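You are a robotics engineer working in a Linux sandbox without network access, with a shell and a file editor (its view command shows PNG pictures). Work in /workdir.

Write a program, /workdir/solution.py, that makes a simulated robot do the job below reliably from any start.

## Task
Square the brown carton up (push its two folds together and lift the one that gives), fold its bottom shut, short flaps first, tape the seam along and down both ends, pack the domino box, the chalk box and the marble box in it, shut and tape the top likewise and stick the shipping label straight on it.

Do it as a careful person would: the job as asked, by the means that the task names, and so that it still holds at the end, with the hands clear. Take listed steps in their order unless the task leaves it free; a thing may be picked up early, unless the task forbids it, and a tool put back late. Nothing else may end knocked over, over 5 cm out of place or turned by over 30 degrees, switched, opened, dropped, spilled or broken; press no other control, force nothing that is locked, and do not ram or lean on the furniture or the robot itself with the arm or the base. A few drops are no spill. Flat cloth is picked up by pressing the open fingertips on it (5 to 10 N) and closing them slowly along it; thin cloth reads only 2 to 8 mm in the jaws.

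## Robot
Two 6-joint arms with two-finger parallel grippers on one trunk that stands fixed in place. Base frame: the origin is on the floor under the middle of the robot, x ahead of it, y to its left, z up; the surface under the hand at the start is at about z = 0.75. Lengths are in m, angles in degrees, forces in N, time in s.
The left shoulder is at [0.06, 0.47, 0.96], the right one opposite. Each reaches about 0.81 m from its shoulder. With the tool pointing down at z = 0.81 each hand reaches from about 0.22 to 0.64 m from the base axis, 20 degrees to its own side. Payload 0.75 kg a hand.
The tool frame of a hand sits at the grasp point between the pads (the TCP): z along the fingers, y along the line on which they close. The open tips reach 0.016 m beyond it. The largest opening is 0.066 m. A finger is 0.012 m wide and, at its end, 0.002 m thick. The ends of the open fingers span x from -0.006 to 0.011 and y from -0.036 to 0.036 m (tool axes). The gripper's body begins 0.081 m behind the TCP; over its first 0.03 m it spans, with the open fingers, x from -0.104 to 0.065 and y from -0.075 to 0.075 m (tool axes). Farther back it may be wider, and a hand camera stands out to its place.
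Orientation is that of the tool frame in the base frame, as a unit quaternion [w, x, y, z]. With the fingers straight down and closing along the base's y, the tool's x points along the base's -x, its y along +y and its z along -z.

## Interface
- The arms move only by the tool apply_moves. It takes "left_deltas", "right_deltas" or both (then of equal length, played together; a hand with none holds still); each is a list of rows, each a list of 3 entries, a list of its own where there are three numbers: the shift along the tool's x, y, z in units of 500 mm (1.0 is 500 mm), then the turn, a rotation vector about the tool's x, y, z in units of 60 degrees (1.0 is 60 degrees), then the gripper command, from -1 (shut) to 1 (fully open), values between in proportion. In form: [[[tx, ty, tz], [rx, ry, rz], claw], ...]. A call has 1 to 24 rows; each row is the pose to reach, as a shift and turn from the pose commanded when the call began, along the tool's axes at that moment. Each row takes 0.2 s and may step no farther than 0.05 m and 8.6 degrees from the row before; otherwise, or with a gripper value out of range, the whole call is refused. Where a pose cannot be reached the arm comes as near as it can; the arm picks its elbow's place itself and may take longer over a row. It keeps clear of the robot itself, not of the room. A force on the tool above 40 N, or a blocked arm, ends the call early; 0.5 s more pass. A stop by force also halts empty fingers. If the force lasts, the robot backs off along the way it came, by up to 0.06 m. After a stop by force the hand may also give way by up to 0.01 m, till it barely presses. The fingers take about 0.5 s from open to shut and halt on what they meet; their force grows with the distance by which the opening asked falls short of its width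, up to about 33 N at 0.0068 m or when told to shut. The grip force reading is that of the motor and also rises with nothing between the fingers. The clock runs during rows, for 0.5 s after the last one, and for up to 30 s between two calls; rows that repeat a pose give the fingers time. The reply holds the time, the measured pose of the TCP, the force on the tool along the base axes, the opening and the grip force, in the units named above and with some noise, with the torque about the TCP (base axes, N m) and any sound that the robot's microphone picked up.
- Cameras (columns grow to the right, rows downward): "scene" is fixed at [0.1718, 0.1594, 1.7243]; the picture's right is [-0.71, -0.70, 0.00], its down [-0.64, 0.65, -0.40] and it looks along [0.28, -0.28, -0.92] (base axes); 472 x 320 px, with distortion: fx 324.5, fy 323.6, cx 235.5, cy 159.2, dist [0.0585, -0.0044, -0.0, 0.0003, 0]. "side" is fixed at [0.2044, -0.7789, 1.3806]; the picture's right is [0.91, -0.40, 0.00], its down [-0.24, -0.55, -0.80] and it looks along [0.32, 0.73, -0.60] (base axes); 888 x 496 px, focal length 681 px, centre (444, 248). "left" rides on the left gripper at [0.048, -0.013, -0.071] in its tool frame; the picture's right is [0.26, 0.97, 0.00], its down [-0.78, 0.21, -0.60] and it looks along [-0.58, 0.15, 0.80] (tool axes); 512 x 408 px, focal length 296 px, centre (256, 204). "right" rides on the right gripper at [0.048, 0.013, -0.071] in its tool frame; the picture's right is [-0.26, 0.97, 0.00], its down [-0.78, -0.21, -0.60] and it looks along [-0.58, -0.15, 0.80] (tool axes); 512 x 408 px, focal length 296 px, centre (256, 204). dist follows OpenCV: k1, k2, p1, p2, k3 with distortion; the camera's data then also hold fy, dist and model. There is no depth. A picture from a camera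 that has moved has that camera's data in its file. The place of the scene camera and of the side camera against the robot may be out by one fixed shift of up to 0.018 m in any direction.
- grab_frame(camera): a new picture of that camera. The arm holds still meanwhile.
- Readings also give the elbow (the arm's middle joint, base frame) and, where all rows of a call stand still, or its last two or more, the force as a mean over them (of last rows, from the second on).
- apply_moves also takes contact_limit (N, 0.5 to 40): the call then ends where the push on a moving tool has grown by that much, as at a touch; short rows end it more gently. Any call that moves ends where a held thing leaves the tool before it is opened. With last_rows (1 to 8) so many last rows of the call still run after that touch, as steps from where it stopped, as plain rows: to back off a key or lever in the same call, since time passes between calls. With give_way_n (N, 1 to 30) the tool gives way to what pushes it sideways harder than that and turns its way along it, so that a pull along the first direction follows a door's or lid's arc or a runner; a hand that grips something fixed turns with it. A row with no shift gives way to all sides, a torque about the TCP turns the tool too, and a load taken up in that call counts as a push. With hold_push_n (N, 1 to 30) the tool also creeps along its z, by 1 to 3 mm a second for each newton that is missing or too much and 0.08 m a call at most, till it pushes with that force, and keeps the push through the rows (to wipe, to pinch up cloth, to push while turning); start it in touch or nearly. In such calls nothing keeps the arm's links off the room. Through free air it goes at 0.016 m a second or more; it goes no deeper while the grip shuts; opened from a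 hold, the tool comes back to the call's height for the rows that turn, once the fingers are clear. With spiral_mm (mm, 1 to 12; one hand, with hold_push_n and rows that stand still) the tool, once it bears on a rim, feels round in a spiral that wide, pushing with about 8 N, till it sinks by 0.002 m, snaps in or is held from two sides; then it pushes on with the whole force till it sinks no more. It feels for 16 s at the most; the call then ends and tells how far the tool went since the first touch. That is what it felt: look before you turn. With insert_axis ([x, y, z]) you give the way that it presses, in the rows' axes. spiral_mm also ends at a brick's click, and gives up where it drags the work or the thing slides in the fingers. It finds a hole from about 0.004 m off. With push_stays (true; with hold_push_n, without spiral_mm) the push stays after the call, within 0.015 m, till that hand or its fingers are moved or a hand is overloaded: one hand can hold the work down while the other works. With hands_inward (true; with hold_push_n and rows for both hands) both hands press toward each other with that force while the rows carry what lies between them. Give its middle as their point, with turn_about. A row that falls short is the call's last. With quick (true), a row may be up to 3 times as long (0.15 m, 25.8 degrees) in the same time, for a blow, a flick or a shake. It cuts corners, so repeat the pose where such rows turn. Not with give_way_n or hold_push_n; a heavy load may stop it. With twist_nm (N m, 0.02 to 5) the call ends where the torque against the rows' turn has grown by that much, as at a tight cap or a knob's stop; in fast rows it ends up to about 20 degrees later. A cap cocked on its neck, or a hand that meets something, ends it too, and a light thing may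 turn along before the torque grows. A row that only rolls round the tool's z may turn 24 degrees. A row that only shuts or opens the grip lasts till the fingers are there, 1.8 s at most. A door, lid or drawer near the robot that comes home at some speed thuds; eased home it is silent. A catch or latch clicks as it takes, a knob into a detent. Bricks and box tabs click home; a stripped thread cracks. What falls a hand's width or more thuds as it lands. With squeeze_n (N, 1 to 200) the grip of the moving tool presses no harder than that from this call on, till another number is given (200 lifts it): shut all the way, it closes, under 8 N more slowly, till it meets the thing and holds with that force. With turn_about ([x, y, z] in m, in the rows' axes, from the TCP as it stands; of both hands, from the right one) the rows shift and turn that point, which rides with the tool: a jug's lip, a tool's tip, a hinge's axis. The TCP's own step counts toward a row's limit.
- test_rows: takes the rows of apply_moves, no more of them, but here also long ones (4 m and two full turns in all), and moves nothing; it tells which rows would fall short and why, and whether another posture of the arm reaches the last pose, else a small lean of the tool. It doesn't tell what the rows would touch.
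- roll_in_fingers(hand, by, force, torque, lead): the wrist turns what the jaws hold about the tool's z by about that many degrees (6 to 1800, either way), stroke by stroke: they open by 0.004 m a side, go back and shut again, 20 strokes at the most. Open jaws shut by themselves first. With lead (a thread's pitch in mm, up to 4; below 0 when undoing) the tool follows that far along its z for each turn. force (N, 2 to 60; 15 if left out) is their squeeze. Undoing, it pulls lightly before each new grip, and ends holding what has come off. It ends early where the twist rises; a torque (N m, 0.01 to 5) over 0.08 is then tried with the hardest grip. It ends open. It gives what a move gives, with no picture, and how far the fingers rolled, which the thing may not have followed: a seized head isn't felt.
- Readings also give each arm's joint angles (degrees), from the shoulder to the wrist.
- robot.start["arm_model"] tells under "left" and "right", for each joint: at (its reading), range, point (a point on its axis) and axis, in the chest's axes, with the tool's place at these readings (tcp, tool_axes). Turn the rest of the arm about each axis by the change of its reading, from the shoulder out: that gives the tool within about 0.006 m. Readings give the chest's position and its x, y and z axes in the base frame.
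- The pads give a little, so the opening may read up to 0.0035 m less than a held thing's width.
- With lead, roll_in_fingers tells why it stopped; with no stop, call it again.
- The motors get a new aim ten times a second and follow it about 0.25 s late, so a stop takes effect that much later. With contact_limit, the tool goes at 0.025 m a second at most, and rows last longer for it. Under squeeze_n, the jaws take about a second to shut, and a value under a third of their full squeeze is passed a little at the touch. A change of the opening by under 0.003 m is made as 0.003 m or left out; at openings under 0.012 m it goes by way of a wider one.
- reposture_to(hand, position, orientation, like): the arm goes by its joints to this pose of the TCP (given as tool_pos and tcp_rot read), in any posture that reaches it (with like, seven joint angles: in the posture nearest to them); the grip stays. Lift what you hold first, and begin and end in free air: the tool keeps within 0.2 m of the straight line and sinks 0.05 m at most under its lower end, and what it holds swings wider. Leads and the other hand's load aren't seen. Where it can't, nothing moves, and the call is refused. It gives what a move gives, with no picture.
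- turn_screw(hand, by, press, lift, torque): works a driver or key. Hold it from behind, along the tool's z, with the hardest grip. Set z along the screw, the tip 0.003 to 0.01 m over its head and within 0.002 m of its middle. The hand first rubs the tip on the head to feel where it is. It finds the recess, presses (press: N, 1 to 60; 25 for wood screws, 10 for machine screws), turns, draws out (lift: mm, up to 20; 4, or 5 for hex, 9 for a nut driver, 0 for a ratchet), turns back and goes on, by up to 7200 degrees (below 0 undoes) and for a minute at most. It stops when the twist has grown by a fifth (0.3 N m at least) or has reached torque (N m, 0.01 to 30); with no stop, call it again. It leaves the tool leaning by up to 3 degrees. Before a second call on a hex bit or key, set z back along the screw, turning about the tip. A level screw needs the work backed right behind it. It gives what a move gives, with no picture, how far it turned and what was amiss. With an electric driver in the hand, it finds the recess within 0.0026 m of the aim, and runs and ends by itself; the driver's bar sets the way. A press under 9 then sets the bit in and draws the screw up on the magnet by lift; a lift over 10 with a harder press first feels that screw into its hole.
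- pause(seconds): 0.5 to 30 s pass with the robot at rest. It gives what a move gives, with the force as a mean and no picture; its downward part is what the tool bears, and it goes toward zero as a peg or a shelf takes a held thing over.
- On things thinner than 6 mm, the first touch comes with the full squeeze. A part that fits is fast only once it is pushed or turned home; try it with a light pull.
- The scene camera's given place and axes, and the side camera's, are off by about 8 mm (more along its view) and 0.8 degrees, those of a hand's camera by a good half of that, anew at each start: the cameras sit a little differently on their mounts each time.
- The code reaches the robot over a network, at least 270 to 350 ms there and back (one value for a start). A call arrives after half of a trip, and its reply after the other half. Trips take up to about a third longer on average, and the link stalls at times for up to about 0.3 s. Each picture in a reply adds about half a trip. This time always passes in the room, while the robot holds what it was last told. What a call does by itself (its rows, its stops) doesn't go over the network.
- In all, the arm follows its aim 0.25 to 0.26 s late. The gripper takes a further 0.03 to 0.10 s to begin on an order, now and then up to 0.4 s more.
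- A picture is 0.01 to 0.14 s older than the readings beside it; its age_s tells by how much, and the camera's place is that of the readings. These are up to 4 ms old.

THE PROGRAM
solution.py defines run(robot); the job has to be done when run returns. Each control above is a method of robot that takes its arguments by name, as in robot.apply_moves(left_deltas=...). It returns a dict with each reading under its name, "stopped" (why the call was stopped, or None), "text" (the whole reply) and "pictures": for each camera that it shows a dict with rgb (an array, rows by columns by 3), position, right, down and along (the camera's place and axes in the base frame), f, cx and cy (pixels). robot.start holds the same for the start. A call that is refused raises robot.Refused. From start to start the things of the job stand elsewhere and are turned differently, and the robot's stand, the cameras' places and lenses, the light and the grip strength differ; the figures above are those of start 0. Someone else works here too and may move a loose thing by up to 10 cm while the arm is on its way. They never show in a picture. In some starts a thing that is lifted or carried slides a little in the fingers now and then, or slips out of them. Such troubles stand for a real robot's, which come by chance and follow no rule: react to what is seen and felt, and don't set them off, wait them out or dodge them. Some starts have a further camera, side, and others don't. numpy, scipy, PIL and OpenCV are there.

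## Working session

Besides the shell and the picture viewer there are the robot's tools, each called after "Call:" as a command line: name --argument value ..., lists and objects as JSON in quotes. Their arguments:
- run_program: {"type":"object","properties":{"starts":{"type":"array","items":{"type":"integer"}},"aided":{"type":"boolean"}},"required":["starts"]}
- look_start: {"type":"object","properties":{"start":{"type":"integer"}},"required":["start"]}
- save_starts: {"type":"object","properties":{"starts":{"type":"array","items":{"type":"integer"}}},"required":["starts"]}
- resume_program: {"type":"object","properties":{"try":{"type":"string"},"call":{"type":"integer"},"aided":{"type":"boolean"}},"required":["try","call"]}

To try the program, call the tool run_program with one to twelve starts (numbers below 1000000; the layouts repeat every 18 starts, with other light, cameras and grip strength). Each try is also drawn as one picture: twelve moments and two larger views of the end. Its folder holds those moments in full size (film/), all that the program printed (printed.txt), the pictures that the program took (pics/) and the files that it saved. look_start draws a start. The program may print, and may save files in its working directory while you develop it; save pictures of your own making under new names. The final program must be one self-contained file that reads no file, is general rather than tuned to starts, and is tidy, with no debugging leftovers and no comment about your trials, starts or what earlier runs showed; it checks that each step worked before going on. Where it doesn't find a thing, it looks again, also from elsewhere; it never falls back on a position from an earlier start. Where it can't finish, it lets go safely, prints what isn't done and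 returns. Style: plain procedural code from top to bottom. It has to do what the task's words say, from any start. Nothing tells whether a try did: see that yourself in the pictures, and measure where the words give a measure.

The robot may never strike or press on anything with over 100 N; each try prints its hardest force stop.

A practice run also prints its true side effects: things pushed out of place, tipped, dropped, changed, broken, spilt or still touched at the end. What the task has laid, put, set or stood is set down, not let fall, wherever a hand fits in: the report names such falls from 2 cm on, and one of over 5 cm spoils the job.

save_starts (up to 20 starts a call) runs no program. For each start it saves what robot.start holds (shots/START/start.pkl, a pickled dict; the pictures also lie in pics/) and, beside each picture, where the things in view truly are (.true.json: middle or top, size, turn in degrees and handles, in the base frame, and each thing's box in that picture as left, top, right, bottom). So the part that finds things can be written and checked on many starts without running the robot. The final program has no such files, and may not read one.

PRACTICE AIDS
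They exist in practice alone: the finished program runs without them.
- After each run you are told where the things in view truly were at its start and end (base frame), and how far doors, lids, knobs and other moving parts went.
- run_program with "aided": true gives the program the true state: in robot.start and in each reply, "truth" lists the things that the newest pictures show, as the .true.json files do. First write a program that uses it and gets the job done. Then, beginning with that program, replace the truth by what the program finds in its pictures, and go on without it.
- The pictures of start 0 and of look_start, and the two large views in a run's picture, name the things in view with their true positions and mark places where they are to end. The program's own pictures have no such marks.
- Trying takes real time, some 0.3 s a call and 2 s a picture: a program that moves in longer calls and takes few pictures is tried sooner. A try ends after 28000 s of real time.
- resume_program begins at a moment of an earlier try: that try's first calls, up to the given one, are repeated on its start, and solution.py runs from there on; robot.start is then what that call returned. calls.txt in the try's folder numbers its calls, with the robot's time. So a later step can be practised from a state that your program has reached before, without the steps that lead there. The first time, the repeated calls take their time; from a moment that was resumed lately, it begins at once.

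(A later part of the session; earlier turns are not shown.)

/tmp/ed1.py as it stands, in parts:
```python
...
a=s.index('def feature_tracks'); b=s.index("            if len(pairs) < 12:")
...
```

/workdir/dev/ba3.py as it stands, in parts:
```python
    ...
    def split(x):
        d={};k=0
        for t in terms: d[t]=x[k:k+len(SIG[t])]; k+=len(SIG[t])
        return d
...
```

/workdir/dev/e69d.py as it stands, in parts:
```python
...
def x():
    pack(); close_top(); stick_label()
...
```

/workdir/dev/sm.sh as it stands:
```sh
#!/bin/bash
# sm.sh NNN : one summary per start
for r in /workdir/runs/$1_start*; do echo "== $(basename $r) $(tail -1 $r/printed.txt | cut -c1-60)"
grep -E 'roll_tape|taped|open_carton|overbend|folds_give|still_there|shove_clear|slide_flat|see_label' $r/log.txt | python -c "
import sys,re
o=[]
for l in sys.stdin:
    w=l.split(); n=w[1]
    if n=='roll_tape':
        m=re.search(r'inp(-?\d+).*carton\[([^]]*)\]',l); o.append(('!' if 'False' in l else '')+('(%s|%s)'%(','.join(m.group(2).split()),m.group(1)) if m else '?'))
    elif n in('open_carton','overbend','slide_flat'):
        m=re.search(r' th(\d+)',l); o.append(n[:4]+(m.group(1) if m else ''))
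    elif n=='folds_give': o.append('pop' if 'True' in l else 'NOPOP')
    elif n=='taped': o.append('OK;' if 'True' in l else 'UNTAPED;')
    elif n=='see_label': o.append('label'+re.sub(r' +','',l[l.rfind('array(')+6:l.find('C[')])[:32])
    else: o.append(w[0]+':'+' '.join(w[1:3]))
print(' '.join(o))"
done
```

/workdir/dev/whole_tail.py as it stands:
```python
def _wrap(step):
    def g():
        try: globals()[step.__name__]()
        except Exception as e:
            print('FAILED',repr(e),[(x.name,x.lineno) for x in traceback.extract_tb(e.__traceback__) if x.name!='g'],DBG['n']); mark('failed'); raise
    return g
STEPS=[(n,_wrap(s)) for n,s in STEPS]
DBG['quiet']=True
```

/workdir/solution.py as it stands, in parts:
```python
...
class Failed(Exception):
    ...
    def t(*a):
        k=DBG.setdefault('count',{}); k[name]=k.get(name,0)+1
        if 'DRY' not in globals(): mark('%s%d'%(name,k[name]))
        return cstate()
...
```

Call:
run_program --starts '[122,123,124,126,127,129,130]' --aided true

```text
start 122: the program ran to its end; ended at 1293 s after 576 calls; force stops 0; side effects: none; picture: runs/120_start122/film.png
truly, at the start (base frame, m): brown carton middle [0.36, -0.139, 0.752], turned -84.0 degrees; domino box middle [0.324, 0.128, 0.773], turned -87.0 degrees; brown carton inside top [0.316, -0.143, 0.828], turned -84.0 degrees; chalk box middle [0.416, 0.112, 0.77], turned -80.0 degrees; marble box middle [0.41, 0.222, 0.778], turned -76.0 degrees; shipping label middle [0.538, 0.149, 0.831], turned -84.0 degrees; brown carton left wall middle [0.357, -0.104, 0.758], turned to 2.0 degrees (shut 90.0, open 0.0); brown carton front top flap middle [0.449, -0.13, 0.752], turned to 0.0 degrees (shut 90.0, open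 0.0); brown carton left top flap middle [0.442, -0.095, 0.758], turned to 0.0 degrees (shut 90.0, open 0.0); brown carton back wall middle [0.375, -0.288, 0.761], turned to 178.0 degrees (shut 90.0, open 0.0); brown carton left bottom flap middle [0.272, -0.112, 0.758], turned to 0.0 degrees (shut 90.0, open 0.0); brown carton front bottom flap middle [0.272, -0.147, 0.752], turned to 0.0 degrees (shut 90.0, open 0.0); brown carton back top flap middle [0.464, -0.279, 0.761], turned to 0.0 degrees (shut 90.0, open 0.0); brown carton back bottom flap middle [0.287, -0.297, 0.761], turned to 0.0 degrees (shut 90.0, open 0.0); brown carton right wall middle [0.379, -0.323, 0.754], turned to 2.0 degrees (shut 90.0, open 0.0); brown carton right top flap middle [0.463, -0.314, 0.754], turned to -0.0 degrees (shut 90.0, open 0.0)
truly, at the end (base frame, m): brown carton middle [0.356, -0.237, 0.802], turned 151.0 degrees; domino box middle [0.362, -0.152, 0.774], turned -29.0 degrees; brown carton inside top [0.393, -0.17, 0.758], turned 151.0 degrees; chalk box middle [0.36, -0.152, 0.805], turned -29.0 degrees; marble box middle [0.453, -0.204, 0.78], turned -119.0 degrees; shipping label middle [0.402, -0.142, 0.855], turned -118.0 degrees; brown carton front top flap middle [0.374, -0.204, 0.853], turned to 90.2 degrees (shut 90.0, open 0.0); brown carton left top flap middle [0.454, -0.205, 0.849], turned to 90.0 degrees (shut 90.0, open 0.0); brown carton right top flap middle [0.326, -0.131, 0.849], turned to 90.0 degrees (shut 90.0, open 0.0); brown carton back top flap middle [0.406, -0.133, 0.853], turned to 90.3 degrees (shut 90.0, open 0.0); brown carton front bottom flap middle [0.374, -0.204, 0.752], turned to 90.0 degrees (shut 90.0, open 0.0); brown carton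 right wall middle [0.292, -0.114, 0.802], turned to 87.5 degrees (shut 90.0, open 0.0); brown carton left wall middle [0.488, -0.222, 0.802], turned to 87.5 degrees (shut 90.0, open 0.0); red tape gun middle [0.422, -0.549, 0.785], turned 12.0 degrees; brown carton left bottom flap middle [0.454, -0.205, 0.755], turned to 89.7 degrees (shut 90.0, open 0.0); brown carton right bottom flap middle [0.326, -0.131, 0.755], turned to 89.7 degrees (shut 90.0, open 0.0)
truly, parts that move: brown carton left wall turns from 90 (shut) to 0 (open) degrees: 2 at the start, 2 to 135 on the way, 87.5 at the end; brown carton front top flap turns from 90 (shut) to 0 (open) degrees: 0 at the start, -67.6 to 90.3 on the way, 90.2 at the end; brown carton left top flap turns from 90 (shut) to 0 (open) degrees: 0 at the start, 0 to 104.3 on the way, 90 at the end; brown carton back wall turns from 90 (shut) to 0 (open) degrees: 178 at the start, 45 to 178 on the way, 92.5 at the end; brown carton left bottom flap turns from 90 (shut) to 0 (open) degrees: 0 at the start, 0 to 103.2 on the way, 89.7 at the end; brown carton front bottom flap turns from 90 (shut) to 0 (open) degrees: 0 at the start, -1.5 to 90.3 on the way, 90 at the end; brown carton back top flap turns from 90 (shut) to 0 (open) degrees: 0 at the start, -56.3 to 90.4 on the way, 90.3 at the end; brown carton back bottom flap turns from 90 (shut) to 0 (open) degrees: 0 at the start, -1.7 to 90.3 on the way, 90 at the end
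The carton is packed, taped and labelled.

start 123: the program ran to its end; ended at 1354 s after 597 calls; force stops 0; side effects: none; picture: runs/120_start123/film.png
truly, at the start (base frame, m): brown carton middle [0.407, -0.023, 0.752], turned -105.0 degrees; domino box middle [0.3, 0.22, 0.773], turned -93.0 degrees; brown carton inside top [0.364, -0.011, 0.828], turned -105.0 degrees; chalk box middle [0.389, 0.194, 0.77], turned -86.0 degrees; marble box middle [0.395, 0.304, 0.778], turned -82.0 degrees; shipping label middle [0.515, 0.219, 0.831], turned -90.0 degrees; brown carton back bottom flap middle [0.282, -0.144, 0.761], turned to 0.0 degrees (shut 90.0, open 0.0); brown carton back wall middle [0.368, -0.168, 0.761], turned to 178.0 degrees (shut 90.0, open 0.0); brown carton front bottom flap middle [0.322, 0.0, 0.752], turned to 0.0 degrees (shut 90.0, open 0.0); brown carton left bottom flap middle [0.335, 0.033, 0.758], turned to 0.0 degrees (shut 90.0, open 0.0); brown carton left wall middle [0.417, 0.011, 0.758], turned to 2.0 degrees (shut 90.0, open 0.0); brown carton right bottom flap middle [0.276, -0.179, 0.754], turned to -0.0 degrees (shut 90.0, open 0.0); brown carton back top flap middle [0.453, -0.191, 0.761], turned to 0.0 degrees (shut 90.0, open 0.0); brown carton front top flap middle [0.493, -0.047, 0.752], turned to 0.0 degrees (shut 90.0, open 0.0); black packing board middle [0.415, 0.254, 0.753], turned -90.0 degrees; brown carton left top flap middle [0.498, -0.012, 0.758], turned to 0.0 degrees (shut 90.0, open 0.0)
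truly, at the end (base frame, m): brown carton middle [0.366, -0.235, 0.802], turned 154.0 degrees; domino box middle [0.369, -0.15, 0.774], turned 155.0 degrees; brown carton inside top [0.399, -0.166, 0.758], turned 154.0 degrees; chalk box middle [0.366, -0.147, 0.805], turned -25.0 degrees; marble box middle [0.465, -0.197, 0.78], turned -116.0 degrees; shipping label middle [0.408, -0.135, 0.855], turned -114.0 degrees; brown carton front top flap middle [0.382, -0.2, 0.853], turned to 90.3 degrees (shut 90.0, open 0.0); brown carton right top flap middle [0.331, -0.132, 0.849], turned to 90.0 degrees (shut 90.0, open 0.0); brown carton left top flap middle [0.463, -0.197, 0.849], turned to 90.0 degrees (shut 90.0, open 0.0); red tape gun middle [0.446, -0.465, 0.785], turned 8.0 degrees; black packing board middle [0.415, 0.254, 0.753], turned -90.0 degrees; brown carton back top flap middle [0.412, -0.129, 0.853], turned to 90.3 degrees (shut 90.0, open 0.0); green side board middle [0.431, -0.482, 0.753], turned -93.0 degrees; brown carton front bottom flap middle [0.382, -0.2, 0.752], turned to 90.0 degrees (shut 90.0, open 0.0); brown carton right wall middle [0.296, -0.116, 0.802], turned to 88.4 degrees (shut 90.0, open 0.0); brown carton left wall middle [0.498, -0.213, 0.802], turned to 88.4 degrees (shut 90.0, open 0.0)
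truly, parts that move: brown carton back bottom flap turns from 90 (shut) to 0 (open) degrees: 0 at the start, -1.5 to 90.3 on the way, 90 at the end; brown carton back wall turns from 90 (shut) to 0 (open) degrees: 178 at the start, 45 to 178 on the way, 91.6 at the end; brown carton front bottom flap turns from 90 (shut) to 0 (open) degrees: 0 at the start, -1.5 to 90.3 on the way, 90 at the end; brown carton left bottom flap turns from 90 (shut) to 0 (open) degrees: 0 at the start, 0 to 106.1 on the way, 89.7 at the end; brown carton left wall turns from 90 (shut) to 0 (open) degrees: 2 at the start, 2 to 135 on the way, 88.4 at the end; brown carton right bottom flap turns from 90 (shut) to 0 (open) degrees: -0 at the start, -0.1 to 105.9 on the way, 89.7 at the end; brown carton back top flap turns from 90 (shut) to 0 (open) degrees: 0 at the start, -55.4 to 90.3 on the way, 90.3 at the end; brown carton front top flap turns from 90 (shut) to 0 (open) degrees: 0 at the start, -64.6 to 90.3 on the way, 90.3 at the end
The carton is packed, taped and labelled.

start 124: the program ran to its end; ended at 1388 s after 623 calls; force stops 0; side effects: none; picture: runs/120_start124/film.png
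truly, at the start (base frame, m): brown carton middle [0.348, -0.093, 0.752], turned -94.0 degrees; domino box middle [0.339, 0.163, 0.773], turned -93.0 degrees; brown carton inside top [0.304, -0.089, 0.828], turned -94.0 degrees; chalk box middle [0.429, 0.138, 0.77], turned -86.0 degrees; marble box middle [0.434, 0.248, 0.778], turned -82.0 degrees; shipping label middle [0.554, 0.163, 0.831], turned -90.0 degrees; brown carton left bottom flap middle [0.266, -0.051, 0.758], turned to 0.0 degrees (shut 90.0, open 0.0); brown carton front bottom flap middle [0.26, -0.086, 0.752], turned to 0.0 degrees (shut 90.0, open 0.0); brown carton left wall middle [0.351, -0.058, 0.758], turned to 2.0 degrees (shut 90.0, open 0.0); black packing board middle [0.454, 0.198, 0.753], turned -90.0 degrees; brown carton left top flap middle [0.435, -0.064, 0.758], turned to 0.0 degrees (shut 90.0, open 0.0); brown carton back bottom flap middle [0.248, -0.235, 0.761], turned to 0.0 degrees (shut 90.0, open 0.0); brown carton front top flap middle [0.437, -0.099, 0.752], turned to 0.0 degrees (shut 90.0, open 0.0); brown carton back wall middle [0.337, -0.242, 0.761], turned to 178.0 degrees (shut 90.0, open 0.0); label feeder middle [0.58, 0.164, 0.793], turned -90.0 degrees; brown carton back top flap middle [0.426, -0.249, 0.761], turned to 0.0 degrees (shut 90.0, open 0.0)
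truly, at the end (base frame, m): brown carton middle [0.426, -0.104, 0.802], turned -28.0 degrees; domino box middle [0.36, -0.154, 0.774], turned 152.0 degrees; brown carton inside top [0.39, -0.172, 0.758], turned -28.0 degrees; chalk box middle [0.357, -0.154, 0.805], turned -29.0 degrees; marble box middle [0.452, -0.206, 0.78], turned -118.0 degrees; shipping label middle [0.399, -0.143, 0.855], turned -117.0 degrees; brown carton back top flap middle [0.367, -0.203, 0.853], turned to 90.2 degrees (shut 90.0, open 0.0); brown carton back wall middle [0.349, -0.237, 0.802], turned to 87.7 degrees (shut 90.0, open 0.0); brown carton left top flap middle [0.321, -0.138, 0.849], turned to 89.9 degrees (shut 90.0, open 0.0); red tape gun middle [0.386, -0.497, 0.785], turned 11.0 degrees; brown carton right top flap middle [0.453, -0.204, 0.849], turned to 89.9 degrees (shut 90.0, open 0.0); brown carton front top flap middle [0.408, -0.138, 0.853], turned to 90.3 degrees (shut 90.0, open 0.0); green side board middle [0.379, -0.51, 0.753], turned -88.0 degrees; brown carton back bottom flap middle [0.367, -0.203, 0.752], turned to 90.0 degrees (shut 90.0, open 0.0); brown carton left wall middle [0.288, -0.118, 0.802], turned to 92.3 degrees (shut 90.0, open 0.0); brown carton left bottom flap middle [0.321, -0.138, 0.755], turned to 89.7 degrees (shut 90.0, open 0.0)
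truly, parts that move: brown carton left bottom flap turns from 90 (shut) to 0 (open) degrees: 0 at the start, 0 to 105.8 on the way, 89.7 at the end; brown carton front bottom flap turns from 90 (shut) to 0 (open) degrees: 0 at the start, 0 to 90.3 on the way, 90 at the end; brown carton left wall turns from 90 (shut) to 0 (open) degrees: 2 at the start, 2 to 135 on the way, 92.3 at the end; brown carton left top flap turns from 90 (shut) to 0 (open) degrees: 0 at the start, 0 to 103.3 on the way, 89.9 at the end; brown carton back bottom flap turns from 90 (shut) to 0 (open) degrees: 0 at the start, -1.7 to 90.3 on the way, 90 at the end; brown carton front top flap turns from 90 (shut) to 0 (open) degrees: 0 at the start, -60.7 to 90.3 on the way, 90.3 at the end; brown carton back wall turns from 90 (shut) to 0 (open) degrees: 178 at the start, 45 to 178 on the way, 87.7 at the end; brown carton back top flap turns from 90 (shut) to 0 (open) degrees: 0 at the start, -65.9 to 90.3 on the way, 90.2 at the end
The carton is packed, taped and labelled.

start 126: the program ran to its end; ended at 1342 s after 609 calls; force stops 0; side effects: none; picture: runs/120_start126/film.png
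truly, at the start (base frame, m): domino box middle [0.322, 0.154, 0.773], turned -97.0 degrees; brown carton inside top [0.402, -0.085, 0.828], turned -120.0 degrees; chalk box middle [0.41, 0.123, 0.77], turned -90.0 degrees; marble box middle [0.423, 0.232, 0.778], turned -86.0 degrees; shipping label middle [0.537, 0.139, 0.831], turned -94.0 degrees; brown carton back bottom flap middle [0.289, -0.193, 0.761], turned to 0.0 degrees (shut 90.0, open 0.0); black packing board middle [0.439, 0.181, 0.753], turned -94.0 degrees; brown carton right bottom flap middle [0.275, -0.226, 0.754], turned to -0.0 degrees (shut 90.0, open 0.0); brown carton front bottom flap middle [0.363, -0.063, 0.752], turned to 0.0 degrees (shut 90.0, open 0.0); brown carton back wall middle [0.366, -0.237, 0.761], turned to 178.0 degrees (shut 90.0, open 0.0); brown carton left bottom flap middle [0.384, -0.035, 0.758], turned to 0.0 degrees (shut 90.0, open 0.0); brown carton right wall middle [0.348, -0.268, 0.754], turned to 2.0 degrees (shut 90.0, open 0.0); label feeder middle [0.563, 0.137, 0.793], turned -94.0 degrees; brown carton left wall middle [0.458, -0.077, 0.758], turned to 2.0 degrees (shut 90.0, open 0.0); brown carton back top flap middle [0.443, -0.282, 0.761], turned to 0.0 degrees (shut 90.0, open 0.0); brown carton right top flap middle [0.422, -0.31, 0.754], turned to -0.0 degrees (shut 90.0, open 0.0)
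truly, at the end (base frame, m): brown carton middle [0.373, -0.223, 0.802], turned 158.0 degrees; domino box middle [0.371, -0.138, 0.774], turned 157.0 degrees; brown carton inside top [0.402, -0.152, 0.758], turned 158.0 degrees; chalk box middle [0.369, -0.14, 0.805], turned -22.0 degrees; marble box middle [0.467, -0.18, 0.78], turned -22.0 degrees; shipping label middle [0.408, -0.122, 0.855], turned -111.0 degrees; brown carton front top flap middle [0.387, -0.188, 0.853], turned to 90.2 degrees (shut 90.0, open 0.0); brown carton right top flap middle [0.332, -0.122, 0.849], turned to 89.9 degrees (shut 90.0, open 0.0); brown carton left top flap middle [0.467, -0.18, 0.849], turned to 89.9 degrees (shut 90.0, open 0.0); red tape gun middle [0.423, -0.521, 0.785], turned 11.0 degrees; brown carton back top flap middle [0.412, -0.114, 0.853], turned to 90.3 degrees (shut 90.0, open 0.0); brown carton right wall middle [0.296, -0.109, 0.802], turned to 88.0 degrees (shut 90.0, open 0.0); brown carton front bottom flap middle [0.387, -0.188, 0.752], turned to 90.0 degrees (shut 90.0, open 0.0); green side board middle [0.414, -0.54, 0.753], turned -90.0 degrees; brown carton left wall middle [0.503, -0.193, 0.802], turned to 88.0 degrees (shut 90.0, open 0.0); brown carton right bottom flap middle [0.332, -0.122, 0.755], turned to 89.7 degrees (shut 90.0, open 0.0)
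truly, parts that move: brown carton back bottom flap turns from 90 (shut) to 0 (open) degrees: 0 at the start, -1.5 to 90.3 on the way, 90 at the end; brown carton right bottom flap turns from 90 (shut) to 0 (open) degrees: -0 at the start, -0 to 105.1 on the way, 89.7 at the end; brown carton front bottom flap turns from 90 (shut) to 0 (open) degrees: 0 at the start, -1.5 to 90.3 on the way, 90 at the end; brown carton back wall turns from 90 (shut) to 0 (open) degrees: 178 at the start, 45 to 178 on the way, 92 at the end; brown carton left bottom flap turns from 90 (shut) to 0 (open) degrees: 0 at the start, 0 to 105.5 on the way, 89.7 at the end; brown carton right wall turns from 90 (shut) to 0 (open) degrees: 2 at the start, 2 to 135 on the way, 88 at the end; brown carton left wall turns from 90 (shut) to 0 (open) degrees: 2 at the start, 2 to 135 on the way, 88 at the end; brown carton back top flap turns from 90 (shut) to 0 (open) degrees: 0 at the start, -60.2 to 90.3 on the way, 90.3 at the end
The carton is packed, taped and labelled.

start 127: the program ran to its end; ended at 1312 s after 591 calls; force stops 0; side effects: none; picture: runs/120_start127/film.png
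truly, at the start (base frame, m): brown carton middle [0.362, -0.008, 0.752], turned -90.0 degrees; domino box middle [0.273, 0.247, 0.773], turned -98.0 degrees; brown carton inside top [0.317, -0.008, 0.828], turned -90.0 degrees; chalk box middle [0.361, 0.214, 0.77], turned -91.0 degrees; marble box middle [0.375, 0.323, 0.778], turned -87.0 degrees; shipping label middle [0.487, 0.228, 0.831], turned -95.0 degrees; brown carton left bottom flap middle [0.277, 0.027, 0.758], turned to 0.0 degrees (shut 90.0, open 0.0); brown carton front bottom flap middle [0.273, -0.009, 0.752], turned to 0.0 degrees (shut 90.0, open 0.0); brown carton left wall middle [0.362, 0.027, 0.758], turned to 2.0 degrees (shut 90.0, open 0.0); brown carton back bottom flap middle [0.274, -0.158, 0.761], turned to 0.0 degrees (shut 90.0, open 0.0); brown carton back wall middle [0.363, -0.158, 0.761], turned to 178.0 degrees (shut 90.0, open 0.0); brown carton left top flap middle [0.447, 0.028, 0.758], turned to 0.0 degrees (shut 90.0, open 0.0); brown carton front top flap middle [0.451, -0.008, 0.752], turned to 0.0 degrees (shut 90.0, open 0.0); brown carton right bottom flap middle [0.278, -0.194, 0.754], turned to -0.0 degrees (shut 90.0, open 0.0); brown carton right wall middle [0.363, -0.193, 0.754], turned to 2.0 degrees (shut 90.0, open 0.0); brown carton back top flap middle [0.452, -0.157, 0.761], turned to 0.0 degrees (shut 90.0, open 0.0)
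truly, at the end (base frame, m): brown carton middle [0.416, -0.079, 0.802], turned -20.0 degrees; domino box middle [0.363, -0.139, 0.774], turned 160.0 degrees; chalk box middle [0.36, -0.141, 0.805], turned -19.0 degrees; marble box middle [0.46, -0.178, 0.78], turned 160.0 degrees; shipping label middle [0.4, -0.124, 0.855], turned -110.0 degrees; red tape gun middle [0.372, -0.38, 0.785], turned 10.0 degrees; brown carton back top flap middle [0.381, -0.189, 0.853], turned to 90.2 degrees (shut 90.0, open 0.0); brown carton back wall middle [0.368, -0.225, 0.802], turned to 92.1 degrees (shut 90.0, open 0.0); green side board middle [0.359, -0.403, 0.753], turned -90.0 degrees; brown carton left top flap middle [0.323, -0.126, 0.849], turned to 90.0 degrees (shut 90.0, open 0.0); black packing board middle [0.391, 0.272, 0.753], turned -95.0 degrees; brown carton right top flap middle [0.461, -0.179, 0.849], turned to 90.0 degrees (shut 90.0, open 0.0); brown carton front top flap middle [0.403, -0.115, 0.853], turned to 90.3 degrees (shut 90.0, open 0.0); brown carton left wall middle [0.287, -0.114, 0.802], turned to 87.9 degrees (shut 90.0, open 0.0); brown carton back bottom flap middle [0.381, -0.189, 0.752], turned to 90.0 degrees (shut 90.0, open 0.0); brown carton right wall middle [0.497, -0.191, 0.802], turned to 87.9 degrees (shut 90.0, open 0.0)
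truly, parts that move: brown carton left bottom flap turns from 90 (shut) to 0 (open) degrees: 0 at the start, 0 to 104 on the way, 89.7 at the end; brown carton front bottom flap turns from 90 (shut) to 0 (open) degrees: 0 at the start, -1.5 to 90.3 on the way, 90 at the end; brown carton left wall turns from 90 (shut) to 0 (open) degrees: 2 at the start, 2 to 132 on the way, 87.9 at the end; brown carton back bottom flap turns from 90 (shut) to 0 (open) degrees: 0 at the start, -1.6 to 90.3 on the way, 90 at the end; brown carton back wall turns from 90 (shut) to 0 (open) degrees: 178 at the start, 48 to 178 on the way, 92.1 at the end; brown carton left top flap turns from 90 (shut) to 0 (open) degrees: 0 at the start, 0 to 106 on the way, 90 at the end; brown carton front top flap turns from 90 (shut) to 0 (open) degrees: 0 at the start, -60 to 90.4 on the way, 90.3 at the end; brown carton right bottom flap turns from 90 (shut) to 0 (open) degrees: -0 at the start, -0 to 110.7 on the way, 89.7 at the end
The carton is packed, taped and labelled.

start 129: the program ran to its end; ended at 1354 s after 612 calls; force stops 0; side effects: none; picture: runs/120_start129/film.png
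truly, at the start (base frame, m): domino box middle [0.393, 0.176, 0.773], turned -86.0 degrees; brown carton inside top [0.384, -0.052, 0.828], turned -98.0 degrees; chalk box middle [0.485, 0.162, 0.77], turned -79.0 degrees; marble box middle [0.477, 0.272, 0.778], turned -75.0 degrees; shipping label middle [0.606, 0.201, 0.831], turned -83.0 degrees; brown carton back bottom flap middle [0.32, -0.194, 0.761], turned to 0.0 degrees (shut 90.0, open 0.0); brown carton front bottom flap middle [0.341, -0.046, 0.752], turned to 0.0 degrees (shut 90.0, open 0.0); brown carton left bottom flap middle [0.349, -0.011, 0.758], turned to 0.0 degrees (shut 90.0, open 0.0); brown carton back wall middle [0.408, -0.206, 0.761], turned to 178.0 degrees (shut 90.0, open 0.0); brown carton right bottom flap middle [0.319, -0.229, 0.754], turned to -0.0 degrees (shut 90.0, open 0.0); brown carton left wall middle [0.433, -0.023, 0.758], turned to 2.0 degrees (shut 90.0, open 0.0); black packing board middle [0.503, 0.224, 0.753], turned -83.0 degrees; brown carton right wall middle [0.403, -0.241, 0.754], turned to 2.0 degrees (shut 90.0, open 0.0); brown carton back top flap middle [0.496, -0.219, 0.761], turned to 0.0 degrees (shut 90.0, open 0.0); brown carton front top flap middle [0.517, -0.07, 0.752], turned to 0.0 degrees (shut 90.0, open 0.0); brown carton left top flap middle [0.518, -0.035, 0.758], turned to 0.0 degrees (shut 90.0, open 0.0)
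truly, at the end (base frame, m): brown carton middle [0.426, -0.085, 0.802], turned -22.0 degrees; domino box middle [0.365, -0.142, 0.774], turned -22.0 degrees; brown carton inside top [0.397, -0.156, 0.758], turned -22.0 degrees; chalk box middle [0.366, -0.143, 0.805], turned -21.0 degrees; marble box middle [0.462, -0.183, 0.78], turned -112.0 degrees; shipping label middle [0.405, -0.125, 0.855], turned -110.0 degrees; brown carton back top flap middle [0.378, -0.19, 0.853], turned to 90.2 degrees (shut 90.0, open 0.0); brown carton back wall middle [0.364, -0.226, 0.802], turned to 88.2 degrees (shut 90.0, open 0.0); brown carton left top flap middle [0.326, -0.129, 0.849], turned to 89.9 degrees (shut 90.0, open 0.0); brown carton right top flap middle [0.463, -0.182, 0.849], turned to 90.0 degrees (shut 90.0, open 0.0); red tape gun middle [0.466, -0.452, 0.785], turned 11.0 degrees; brown carton front top flap middle [0.411, -0.12, 0.853], turned to 90.3 degrees (shut 90.0, open 0.0); brown carton back bottom flap middle [0.378, -0.19, 0.752], turned to 90.0 degrees (shut 90.0, open 0.0); brown carton left wall middle [0.291, -0.114, 0.802], turned to 91.8 degrees (shut 90.0, open 0.0); green side board middle [0.463, -0.469, 0.753], turned -90.0 degrees; brown carton right wall middle [0.498, -0.197, 0.802], turned to 91.8 degrees (shut 90.0, open 0.0)
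truly, parts that move: brown carton back bottom flap turns from 90 (shut) to 0 (open) degrees: 0 at the start, -3 to 90.3 on the way, 90 at the end; brown carton front bottom flap turns from 90 (shut) to 0 (open) degrees: 0 at the start, 0 to 90.3 on the way, 90 at the end; brown carton left bottom flap turns from 90 (shut) to 0 (open) degrees: 0 at the start, 0 to 104.2 on the way, 89.7 at the end; brown carton back wall turns from 90 (shut) to 0 (open) degrees: 178 at the start, 45 to 178 on the way, 88.2 at the end; brown carton right bottom flap turns from 90 (shut) to 0 (open) degrees: -0 at the start, -0 to 111.5 on the way, 89.7 at the end; brown carton left wall turns from 90 (shut) to 0 (open) degrees: 2 at the start, 2 to 135 on the way, 91.8 at the end; brown carton right wall turns from 90 (shut) to 0 (open) degrees: 2 at the start, 2 to 135 on the way, 91.8 at the end; brown carton back top flap turns from 90 (shut) to 0 (open) degrees: 0 at the start, -66.6 to 90.3 on the way, 90.2 at the end
The carton is packed, taped and labelled.

start 130: the program ran to its end; ended at 1341 s after 594 calls; force stops 0; side effects: none; picture: runs/120_start130/film.png
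truly, at the start (base frame, m): domino box middle [0.402, 0.13, 0.773], turned -86.0 degrees; brown carton inside top [0.422, -0.116, 0.828], turned -122.0 degrees; chalk box middle [0.494, 0.117, 0.77], turned -79.0 degrees; marble box middle [0.486, 0.226, 0.778], turned -75.0 degrees; shipping label middle [0.615, 0.157, 0.831], turned -83.0 degrees; brown carton back bottom flap middle [0.305, -0.22, 0.761], turned to 0.0 degrees (shut 90.0, open 0.0); brown carton front bottom flap middle [0.384, -0.092, 0.752], turned to 0.0 degrees (shut 90.0, open 0.0); brown carton right bottom flap middle [0.29, -0.252, 0.754], turned to -0.0 degrees (shut 90.0, open 0.0); brown carton left bottom flap middle [0.406, -0.065, 0.758], turned to 0.0 degrees (shut 90.0, open 0.0); brown carton back wall middle [0.381, -0.267, 0.761], turned to 178.0 degrees (shut 90.0, open 0.0); brown carton right wall middle [0.362, -0.297, 0.754], turned to 2.0 degrees (shut 90.0, open 0.0); brown carton left wall middle [0.478, -0.109, 0.758], turned to 2.0 degrees (shut 90.0, open 0.0); brown carton back top flap middle [0.456, -0.313, 0.761], turned to 0.0 degrees (shut 90.0, open 0.0); brown carton right top flap middle [0.434, -0.341, 0.754], turned to -0.0 degrees (shut 90.0, open 0.0); brown carton front top flap middle [0.535, -0.186, 0.752], turned to 0.0 degrees (shut 90.0, open 0.0); black packing board middle [0.512, 0.179, 0.753], turned -83.0 degrees
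truly, at the end (base frame, m): brown carton middle [0.419, -0.092, 0.802], turned -30.0 degrees; domino box middle [0.351, -0.139, 0.774], turned 150.0 degrees; brown carton inside top [0.38, -0.158, 0.758], turned -30.0 degrees; chalk box middle [0.35, -0.14, 0.805], turned -30.0 degrees; marble box middle [0.444, -0.195, 0.78], turned -31.0 degrees; shipping label middle [0.393, -0.131, 0.855], turned -119.0 degrees; brown carton back top flap middle [0.357, -0.189, 0.853], turned to 90.2 degrees (shut 90.0, open 0.0); brown carton back wall middle [0.338, -0.223, 0.802], turned to 88.3 degrees (shut 90.0, open 0.0); brown carton right top flap middle [0.443, -0.193, 0.849], turned to 89.9 degrees (shut 90.0, open 0.0); brown carton left top flap middle [0.314, -0.121, 0.849], turned to 89.9 degrees (shut 90.0, open 0.0); brown carton front top flap middle [0.4, -0.125, 0.853], turned to 90.3 degrees (shut 90.0, open 0.0); brown carton back bottom flap middle [0.357, -0.189, 0.752], turned to 90.0 degrees (shut 90.0, open 0.0); brown carton right wall middle [0.475, -0.213, 0.802], turned to 91.7 degrees (shut 90.0, open 0.0); brown carton left wall middle [0.282, -0.101, 0.802], turned to 91.7 degrees (shut 90.0, open 0.0); brown carton right bottom flap middle [0.443, -0.193, 0.755], turned to 89.7 degrees (shut 90.0, open 0.0); brown carton left bottom flap middle [0.314, -0.121, 0.755], turned to 89.7 degrees (shut 90.0, open 0.0)
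truly, parts that move: brown carton back bottom flap turns from 90 (shut) to 0 (open) degrees: 0 at the start, -1.6 to 90.3 on the way, 90 at the end; brown carton front bottom flap turns from 90 (shut) to 0 (open) degrees: 0 at the start, -0.4 to 90.3 on the way, 90 at the end; brown carton right bottom flap turns from 90 (shut) to 0 (open) degrees: -0 at the start, -0 to 111.5 on the way, 89.7 at the end; brown carton left bottom flap turns from 90 (shut) to 0 (open) degrees: 0 at the start, 0 to 104.4 on the way, 89.7 at the end; brown carton back wall turns from 90 (shut) to 0 (open) degrees: 178 at the start, 45 to 178 on the way, 88.3 at the end; brown carton right wall turns from 90 (shut) to 0 (open) degrees: 2 at the start, 2 to 135 on the way, 91.7 at the end; brown carton left wall turns from 90 (shut) to 0 (open) degrees: 2 at the start, 2 to 135 on the way, 91.7 at the end; brown carton back top flap turns from 90 (shut) to 0 (open) degrees: 0 at the start, -65.6 to 90.3 on the way, 90.2 at the end
The carton is packed, taped and labelled.
```

```bash
cd /workdir; bash dev/sm.sh 120 | cut -c1-420
```

```text
== 120_start122 The carton is packed, taped and labelled.
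pop open85 over93 (-127,3,33|-10) (-32,-1,65|-1) (93,0,64|-2) (125,-5,-5|12) OK; (-125,6,29|-11) (-27,-1,65|-0) (91,2,65|-3) (127,-4,-6|11) OK; label[-9.,30.,132.]),-120.0,28,[0.91, label[2.,29.,53.]),-118.0,0,[0.855,0.
== 120_start123 The carton is packed, taped and labelled.
slid2 pop open77 over93 (-125,4,28|-10) (-36,3,65|-1) (92,2,64|-1) (126,2,-5|13) OK; (-125,8,29|-12) (-34,-2,65|-1) (100,0,64|-0) (127,2,-9|14) OK; label[-7.,30.,132.]),-116.0,28,[0.911 label[3.,32.,53.]),-114.0,0,[0.854,0.
== 120_start124 The carton is packed, taped and labelled.
pop open83 over93 (-126,4,31|-6) (-30,2,65|0) (90,4,65|-1) (127,0,-8|9) OK; 319:still_there domino 434:still_there marble (-127,2,32|-8) (-27,-3,65|-0) (97,-1,64|-1) (126,-7,-4|8) OK; label[-7.,29.,134.]),-118.0,28,[0.912 label[3.,30.,53.]),-117.0,0,[0.855,0.
== 120_start126 The carton is packed, taped and labelled.
slid2 pop open82 over93 (-126,6,31|-9) (-31,0,65|-1) (93,1,63|-2) (126,-1,-8|11) OK; (-126,17,23|-11) (-27,1,65|-1) (99,1,64|-2) (127,8,-11|11) OK; label[-8.,31.,132.]),-112.0,28,[0.91, label[4.,30.,53.]),-111.0,0,[0.855,0.
== 120_start127 The carton is packed, taped and labelled.
pop open85 (-126,2,31|-12) (-35,-3,65|-1) (88,-3,64|-4) (127,-2,-8|15) OK; 360:still_there marble 391:still_there marble 463:still_there gun (-125,4,27|-13) (-33,-1,65|-1) (87,1,65|-4) (127,4,-14|15) OK; label[-7.,31.,129.]),-110.0,28,[0.908 label[2.,29.,53.]),-110.0,0,[0.854,0.
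== 120_start129 The carton is packed, taped and labelled.
pop open86 over93 (-126,3,31|-7) (-30,0,65|-0) (93,-2,65|-2) (127,2,-4|8) OK; 422:still_there marble (-125,6,29|-7) (-28,0,65|-0) (96,2,64|-1) (127,-3,-6|7) OK; label[-4.,30.,131.]),-111.0,28,[0.91, label[2.,32.,53.]),-110.0,0,[0.854,0.
== 120_start130 The carton is packed, taped and labelled.
slid2 pop open76 over93 (-126,1,31|-8) (-33,0,65|-0) (89,1,64|-1) (128,9,-10|12) OK; (-127,0,28|-8) (-31,-3,65|-0) (89,1,65|-3) (127,-4,-10|11) OK; label[-10.,28.,129.]),-120.0,28,[0.90 label[0.,30.,53.]),-119.0,0,[0.855,0.
```

View /workdir/runs/120_start130/film.png

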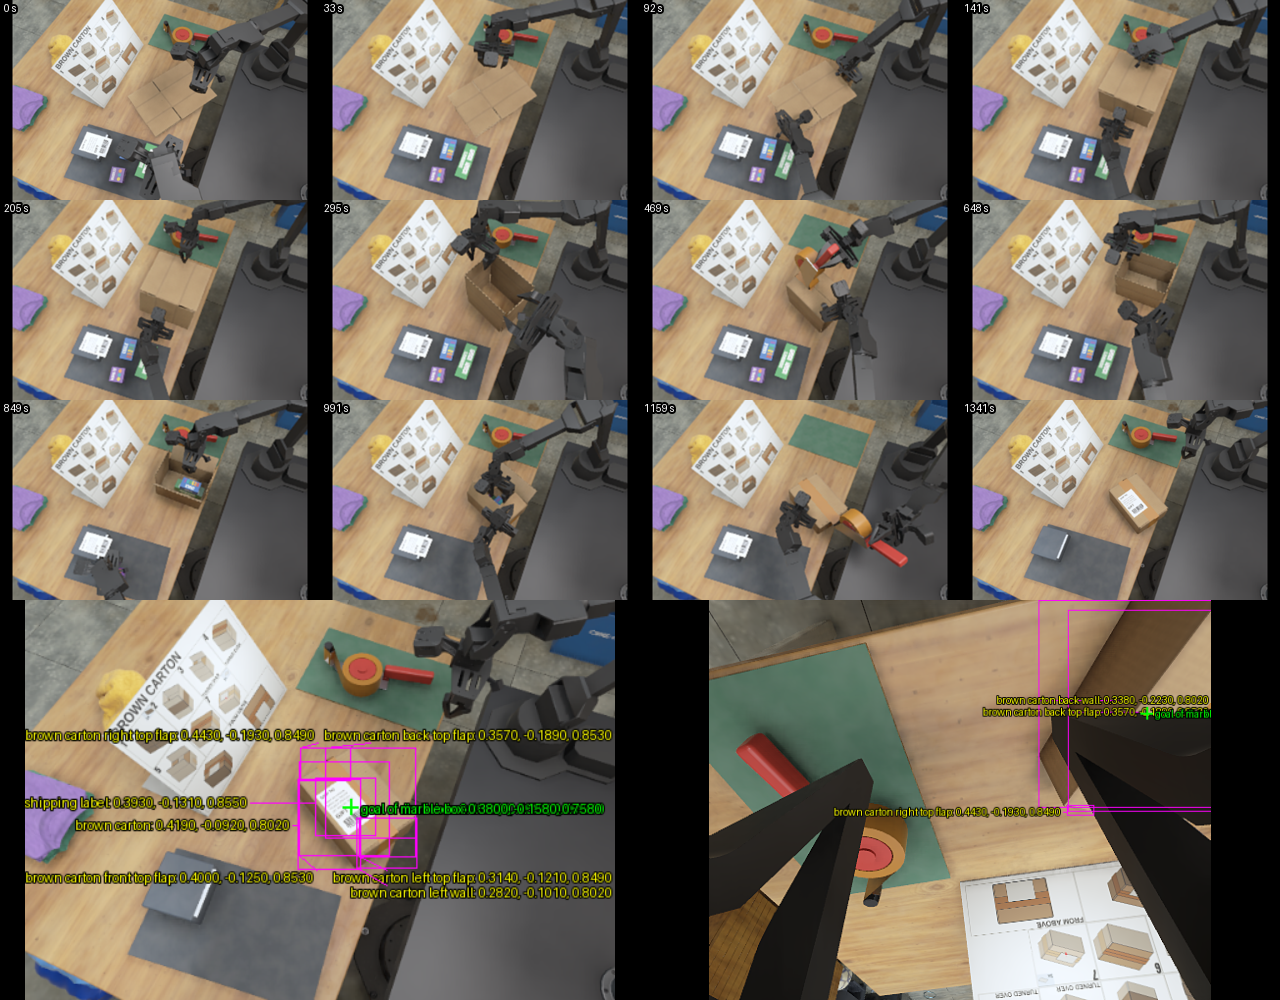

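```bash
cd /workdir; cat dev/final.sh; bash dev/final.sh; wc solution.py; python - <<'E'
import ast,re,collections
s=open('solution.py').read(); t=ast.parse(s)
names=collections.Counter(n.id for n in ast.walk(t) if isinstance(n,ast.Name) and isinstance(n.ctx,ast.Load))
defs=[n.name for n in t.body if isinstance(n,(ast.FunctionDef,ast.ClassDef))]
print('dup',[k for k,v in collections.Counter(defs).items() if v>1])
print('unused defs',[d for d in defs if not names[d]])
print('unused consts',[x.id for n in t.body if isinstance(n,ast.Assign) for tg in n.targets for x in ast.walk(tg) if isinstance(x,ast.Name) and not names[x.id]])
for f in ast.walk(t):
    if isinstance(f,ast.FunctionDef):
        loads={n.id for n in ast.walk(f) if isinstance(n,ast.Name) and isinstance(n.ctx,ast.Load)}
        st={n.id for n in ast.walk(f) if isinstance(n,ast.Name) and isinstance(n.ctx,ast.Store)}|{a.arg for a in f.args.args}
        u=[x for x in st-loads if x!='_']
        if u: print('unused local',f.name,u)
print('imports',[a.asname or a.name for n in t.body if isinstance(n,(ast.Import,ast.ImportFrom)) for a in n.names if not names[a.asname or a.name]])
keys=collections.Counter(re.findall(r"S\['([^']+)'\]",s)); print(dict(keys))
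print(max(len(l) for l in s.split('\n')))
E
grep -n "print(\|truth\|open(\|DBG\|start [0-9]\|trial\|TODO" solution.py; head -20 solution.py
```

```text
#!/bin/bash
cd /workdir; cat $(ls src/[a-z]*.py) | grep -v "^ *S\['roller'\] = " > solution.py; python -m py_compile solution.py; wc -l solution.py
2457 solution.py
  2457  16019 118317 solution.py
dup []
unused defs ['on_level', 'run']
unused consts []
imports []
{'read': 6, 'robot': 3, 'heard': 5, 'table': 18, 'things': 80, 'bare': 2, 'label': 1, 'gun': 2, 'stand': 1, 'left': 5, 'right': 19, 'aside': 2, 'shoved in vain': 3}
149
952:            trials = np.vstack([kept, kept[random.integers(len(kept), size=160)] + moves])
953:            at = np.clip(15 + trials @ rates, 0, 29.999)
956:            order = np.argsort(0.02 * (trials ** 2).sum(1) - total)
957:            kept = trials[order[:2 + int(4 * spread)]]
2449:            print(f'Not done: {"; ".join(name for name, _ in STEPS[k:])}. Reason: {trouble}.')
2452:        print('The carton is packed, taped and labelled.')
2457:            print(f'The {hand} hand stays where it is: {trouble}.')
from itertools import groupby, product

import cv2
import numpy as np
from scipy.sparse.csgraph import dijkstra
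from scipy.spatial.distance import cdist
from scipy.spatial.transform import Rotation

HANDS = ('left', 'right')
X, Y, Z = np.eye(3)
S = {}          # what is known: the robot, its last readings, its calibration, the things


class Failed(Exception):
    """A step of the job that could not be done."""


def check(condition, complaint):
    if not condition:
        raise Failed(complaint)
```

```bash
cd /workdir; cat src/y_job.py src/l_label.py
```

```text
# ---------------------------------------------------------------- the job

def close_bottom():
    stand_on_flaps()
    close_end()


def fill():
    turn_over(pack_spot())
    flare_flaps()
    pack()


def close_top():
    stand_carton(upright(True), 0)
    close_end()


STEPS = (('finding the things', survey), ('squaring the carton up', square_up), ('shutting and taping the bottom', close_bottom),
         ('packing the boxes', fill), ('shutting and taping the top', close_top), ('sticking the label on', stick_label))


# ---------------------------------------------------------------- the label

HELD = 0.014        # how much of the label's end is between the fingers
LABEL_LEFT = 0.031      # how far to the left of the seam the label's middle goes


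def on_label(point, way, pitch, sense, grip=-1.0):
    """The left hand with one finger over the other and its tips at a point. It points along a way and down by `pitch`."""
    return (*placed(point, axes_zy(way * cosd(pitch) - Z * sind(pitch), Z * sense), (0.002, 0, TIP)), grip)


def peeling(option):
    """The left hand's poses on to the label's free end, and away with it."""
    x, (pitch, sense, swing) = S['things']['label'], option
    way = heading(x[YAW])
    end = x[:3] + Z * LABEL[2] - way * (LABEL[0] - HELD)
    return [on_label(end + way * on + Z * up, heading(x[YAW] + swing), pitch, sense, claw(width)) for on, up, width in (
        (-0.035, 0.04, 0.035), (-0.027, 0.002, 0.035), (0, -0.003, 0.035), (-0.02, 0.035, 0), (-0.03, 0.08, 0), (-0.02, 0.12, 0))]


def laying(up, sense, slid=(0, 0, 0), back=0.0, grip=-1.0):
    """The left hand's pose with the label's held end this high over the carton and its free end at its place."""
    middle, t, w = seam()
    near = np.sqrt((2 * LABEL[0] - HELD) ** 2 - min(up, 0.045) ** 2) - LABEL[0] + back + slid[0]
    point = middle + t * near + w * (LABEL_LEFT - slid[1]) + Z * (HIGH + 0.002 + up)
    return on_label(point, about_z(-slid[2]) @ -t, np.interp(up, (0.012, 0.045), (26, 12)), sense, grip)


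def dabbing(near):
    """Poses of the right hand with its open tips on the label."""
    w = seam()[2]
    return [(*pressing(near, LABEL_LEFT, axes_zy(leaning(lean, 0), w * sense), 0.05)[:3], -Z * 7)
            for lean in (-12, 0, -24) for sense in (1, -1)]


def see_label(shot, tip, yaw, droop):
    """How far the label that reaches from a point toward a heading has slid along and across, and swung. None if it is not there."""
    def model(x):
        way, side = heading(yaw + x[2]), heading(yaw + x[2] + 90)
        spine = np.cumsum([0 * Z] + [(way * cosd(a) - Z * sind(a)) * LABEL[0] / 4 for a in np.linspace(x[3], x[4], 8)], 0)
        spine = tip + unit(spine[1]) * (x[0] - HELD) + side * x[1] + spine
        return line_edges(*(spine + side * LABEL[1]), *(spine - side * LABEL[1])[::-1], spine[0] + side * LABEL[1]), []

    shot = dict(shot, free=free_view(dict(shot, masks=shot['masks'][:2])))
    fits = [refine([shot], model, (0, across, swung, 13 * droop, 35 * droop), (0.001, 0.001, 0.7, droop, 2 * droop), blurs=(4, 2.5, 1.6, 1))
            for across, swung in product((0, -0.012, 0.012), (0, -12, 12, -25, 25))]
    x, strength, _ = max(fits, key=lambda fit: fit[2])
    rim = model(x)[0].mean(1)
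    white = sample(coloured(shot, None), project(shot, 0.8 * rim + 0.2 * rim.mean(0))).mean()
    return x[:3] if strength > 1.5 and white > 0.4 else None


def take_label():
    """Peel the label off its feeder and hold it over the carton. Gives which finger is uppermost and how the label sits."""
    def hovering(sense):
        return [laying(up, sense) for up in (0.1, 0.045, 0.012)]

    def options():
        costs = {sense: rate('left', hovering(sense), room('carton'))[0] for sense in (1, -1)}
        return [(abs(pitch - 22) / 20 + costs[sense] + abs(swing) / 15, (pitch, sense, swing))
                for pitch, sense, swing in product((22, 30, 38, 45, 52), costs, (0, 10, -10))]

    option = reach_for('label', 'left', options, peeling)
    poses = peeling(option)
    move(left=poses[1], hold=1)
    move(left=poses[2], step=0.008, hold=1)
    set_grip('left', -1, hold=4, squeeze_n=200)
    for target, step in zip(poses[3:], (0.005, 0.008, 0.02)):
        move(left=target, step=step)
    for tries in range(3):
        S['left']['load'] = outline([-0.038, -0.04, 0], [0.038, 0.04, 0.115])
        approach('left', [option[1]], hovering)
        S['left']['load'] = np.array([Z * TIP])
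        middle, t, w = seam()
        shot = look('right', middle + Z * 0.12 + w * LABEL_LEFT + np.outer((-0.06, 0, 0.06), t), 0.3, 45, -w)
        if tries == 2 or still_there('carton', ['right']):
            p, R = pose('left')
            return option[1], see_label(shot, p + R @ (0.002, 0, TIP), yaw_of(R[:, 2]), 1)


def lay_label(sense, slid):
    """Lay the label's free end on the carton, pin it there, let go of the other end and press it all down."""
    for up in (0.07, 0.045, 0.03, 0.02):
        move(left=laying(up, sense, slid), step=0.005, hold=1)
    press('right', dabbing(-0.04))
    move(left=laying(0.02, sense, slid, 0, claw(0.014)), hold=3)
    move(left=laying(0.018, sense, slid, 0.03, claw(0.014)), step=0.004, hold=1)
    move(left=laying(0.06, sense, slid, 0.06, claw(0.014)))
    empty('left')
    park('left')
    for near in (-0.015, 0.015, 0.04):
        target = pressing(near, LABEL_LEFT, aim('right')[1], 0.05)
        move(right=shifted(aim('right'), Z * 0.025), step=0.01)
        move(right=shifted(target, Z * 0.025))
        set_on('right', (*target[:3], -Z * 7))
    lift_off('right')


def stick_label():
    for _ in range(4):
        sense, slid = take_label()
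        if slid is not None:
            break
        empty('left')
        find('label')
    check(slid is not None, 'the label does not come off its feeder')
    lay_label(sense, slid)
    see_carton()
    middle, t, w = seam()
    place = middle + Z * (HIGH + 0.002) + w * LABEL_LEFT
    shot = look('right', place + np.outer((-0.06, 0, 0.06), t), 0.26, 10)
    slid = see_label(shot, place + t * (LABEL[0] - HELD), yaw_of(-t), 0)
    check(slid is not None and abs(slid[2]) < 6, 'the label does not lie straight on the carton')
```

```bash
cd /workdir; grep -n "def on_level" -B2 -A8 src/*.py; grep -n "on_level" dev/full.py dev/u.py dev/dry.py dev/whole_tail.py | head -3; sed -n 935,960p solution.py; grep -n '#' solution.py | grep -v '# ----' | cut -c1-170
```

```text
src/b_calib.py-75-
src/b_calib.py-76-
src/b_calib.py:77:def on_level(shot, pixels, z):
src/b_calib.py-78-    d = rays(shot, pixels)
src/b_calib.py-79-    return shot['p'] + d * ((z - shot['p'][2]) / np.minimum(d[..., 2], -1e-3))[..., None]
src/b_calib.py-80-
src/b_calib.py-81-
src/b_calib.py-82-def texture_spots(shot, pitch=0.0012):
src/b_calib.py-83-    """Spots of texture in a picture: their pixels, how they look from straight above, and their rough places."""
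src/b_calib.py-84-    grid = np.dstack(np.meshgrid(np.arange(0.2, 0.9, pitch), np.arange(0.6, -0.7, -pitch), [S['table'] + 0.01]))
src/b_calib.py-85-    pixels = project(shot, grid).astype(np.float32)
    x, steps = np.array(guess, float), np.diag(steps)[np.nonzero(steps)]
    random, size = np.random.default_rng(0), len(steps)
    for blur in blurs:
        shape, offsets, tables, weights, rates = model(x), np.arange(-15, 16) * blur * 0.4, [], [], []
        changed = np.array([model(x + step)[0].mean(1) for step in steps])
        for shot in shots:
            seen = in_sight(shot, shape, others)
            ends = project(shot, shape[0][seen])
            normal = (ends[:, 1] - ends[:, 0])[:, ::-1] * [1, -1]
            normal /= np.linalg.norm(normal, axis=1)[:, None] + 1e-9
            table, weight = edge_strength(shot, slopes(shot, blur), ends[:, None] + offsets[:, None, None] * normal[:, None, None])
            rate_of = ((project(shot, changed[:, seen]) - project(shot, shape[0][seen].mean(1))) * normal).sum(-1)
            used = weight[:, 15] > 0
            tables, weights, rates = tables + [table[used]], weights + [weight[used, 15]], rates + [rate_of[:, used]]
        table, rates, kept = np.vstack(tables), np.hstack(rates) / (blur * 0.4), np.zeros((1, size))
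        for spread in (blur + 1.5) * 0.82 ** np.arange(20):
            moves = (random.uniform(size=(160, size)) < 3 / size) * random.normal(0, spread, (160, size))
            trials = np.vstack([kept, kept[random.integers(len(kept), size=160)] + moves])
            at = np.clip(15 + trials @ rates, 0, 29.999)
            row, low = np.arange(len(table)), at.astype(int)
            total = (table[row, low] * (1 + low - at) + table[row, low + 1] * (at - low)).sum(1)
            order = np.argsort(0.02 * (trials ** 2).sum(1) - total)
            kept = trials[order[:2 + int(4 * spread)]]
        x = x + kept[0] @ steps
    return x, float(total[order[0]] / max(np.hstack(weights).sum(), 12)), float(total[order[0]])

11:S = {}          # what is known: the robot, its last readings, its calibration, the things
98:STIFFNESS = np.array([3.7, 3.7, 3.7, 0.9, 1.7, 0.18])      # N m for a degree
964:BOARD = 0.006       # the thickness of the boards that things lie on
965:TABLE_BEFORE_STAND = 0.44       # how far the table reaches toward the robot from the leaflet's stand
966:WOOD = 32           # the hue of the table and of card
968:LABEL = np.array([0.057, 0.038, 0.075])         # half its length, half its width, its height on the feeder
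969:ROLL, ROLLER, HANDLE = np.array([[0, 0, 0.029], [0.104, -0.06, 0.029], [-0.127, -0.0255, 0.029]])      # on the lying gun
987:TOPS = {        # hue, height, patches of that hue, the turn after which these look alike, and after which the thing does
994:# A thing's place is (x, y, z, yaw). The carton's goes on: pitch, roll, the angle between its walls, and the
995:# angles of its flaps (near, far, left, right; upper end first), counted inward from straight.
997:LONG, WIDE, HIGH, FLAP, CARD = 0.11, 0.075, 0.0505, 0.075, 0.0035        # the first three are halves
1226:CORNER = {'left': np.array([-0.003, 0, TIP]), 'right': np.array([0.008, 0, TIP])}      # the tips' edges that face each other
1227:# Lean and slant at which the left tip stands on the table with its foremost corner between the carton's layers.
1460:WORK_YAW = -22      # the heading of the seam at the work spot
1461:PIVOT = np.array([0.055, 0, -0.035])        # where the hands squeeze the carton to tumble it, in its axes
1599:FLANK = np.array([0.0075, 0, TIP])      # the lower edge of the fingertips of a leaning hand
1600:HALF_SHUT = 43                          # the angle from which a long flap keeps the short ones down
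1793:GRIP = np.array([-0.083, -0.0255, 0.022])       # where the lying gun is gripped
1794:NOSE = np.array([0.104, -0.067, 0])             # the corner on which it is tipped up
1797:                    (0, -12, 106, 0, -16, 0), (0, -12, 95, -85, -40, 88.0)])        # turns the wrist over, the gun on edge
1798:GUN_LEAN = 8        # the hand leans on the handle so that its camera sees the handle's end
1800:GUN_EDGES = np.concatenate([        # what that camera sees of the held gun: the roll, the handle, its foot and the plate
1809:END, TOP = LONG + CARD + 0.012, HIGH + 0.014       # the roller's middle on an end wall and on the top
2079:STOWED = {          # how far toward the carton's near end each box goes, on to which height, and how the hand may lean
2296:HELD = 0.014        # how much of the label's end is between the fingers
2297:LABEL_LEFT = 0.031      # how far to the left of the seam the label's middle goes
```

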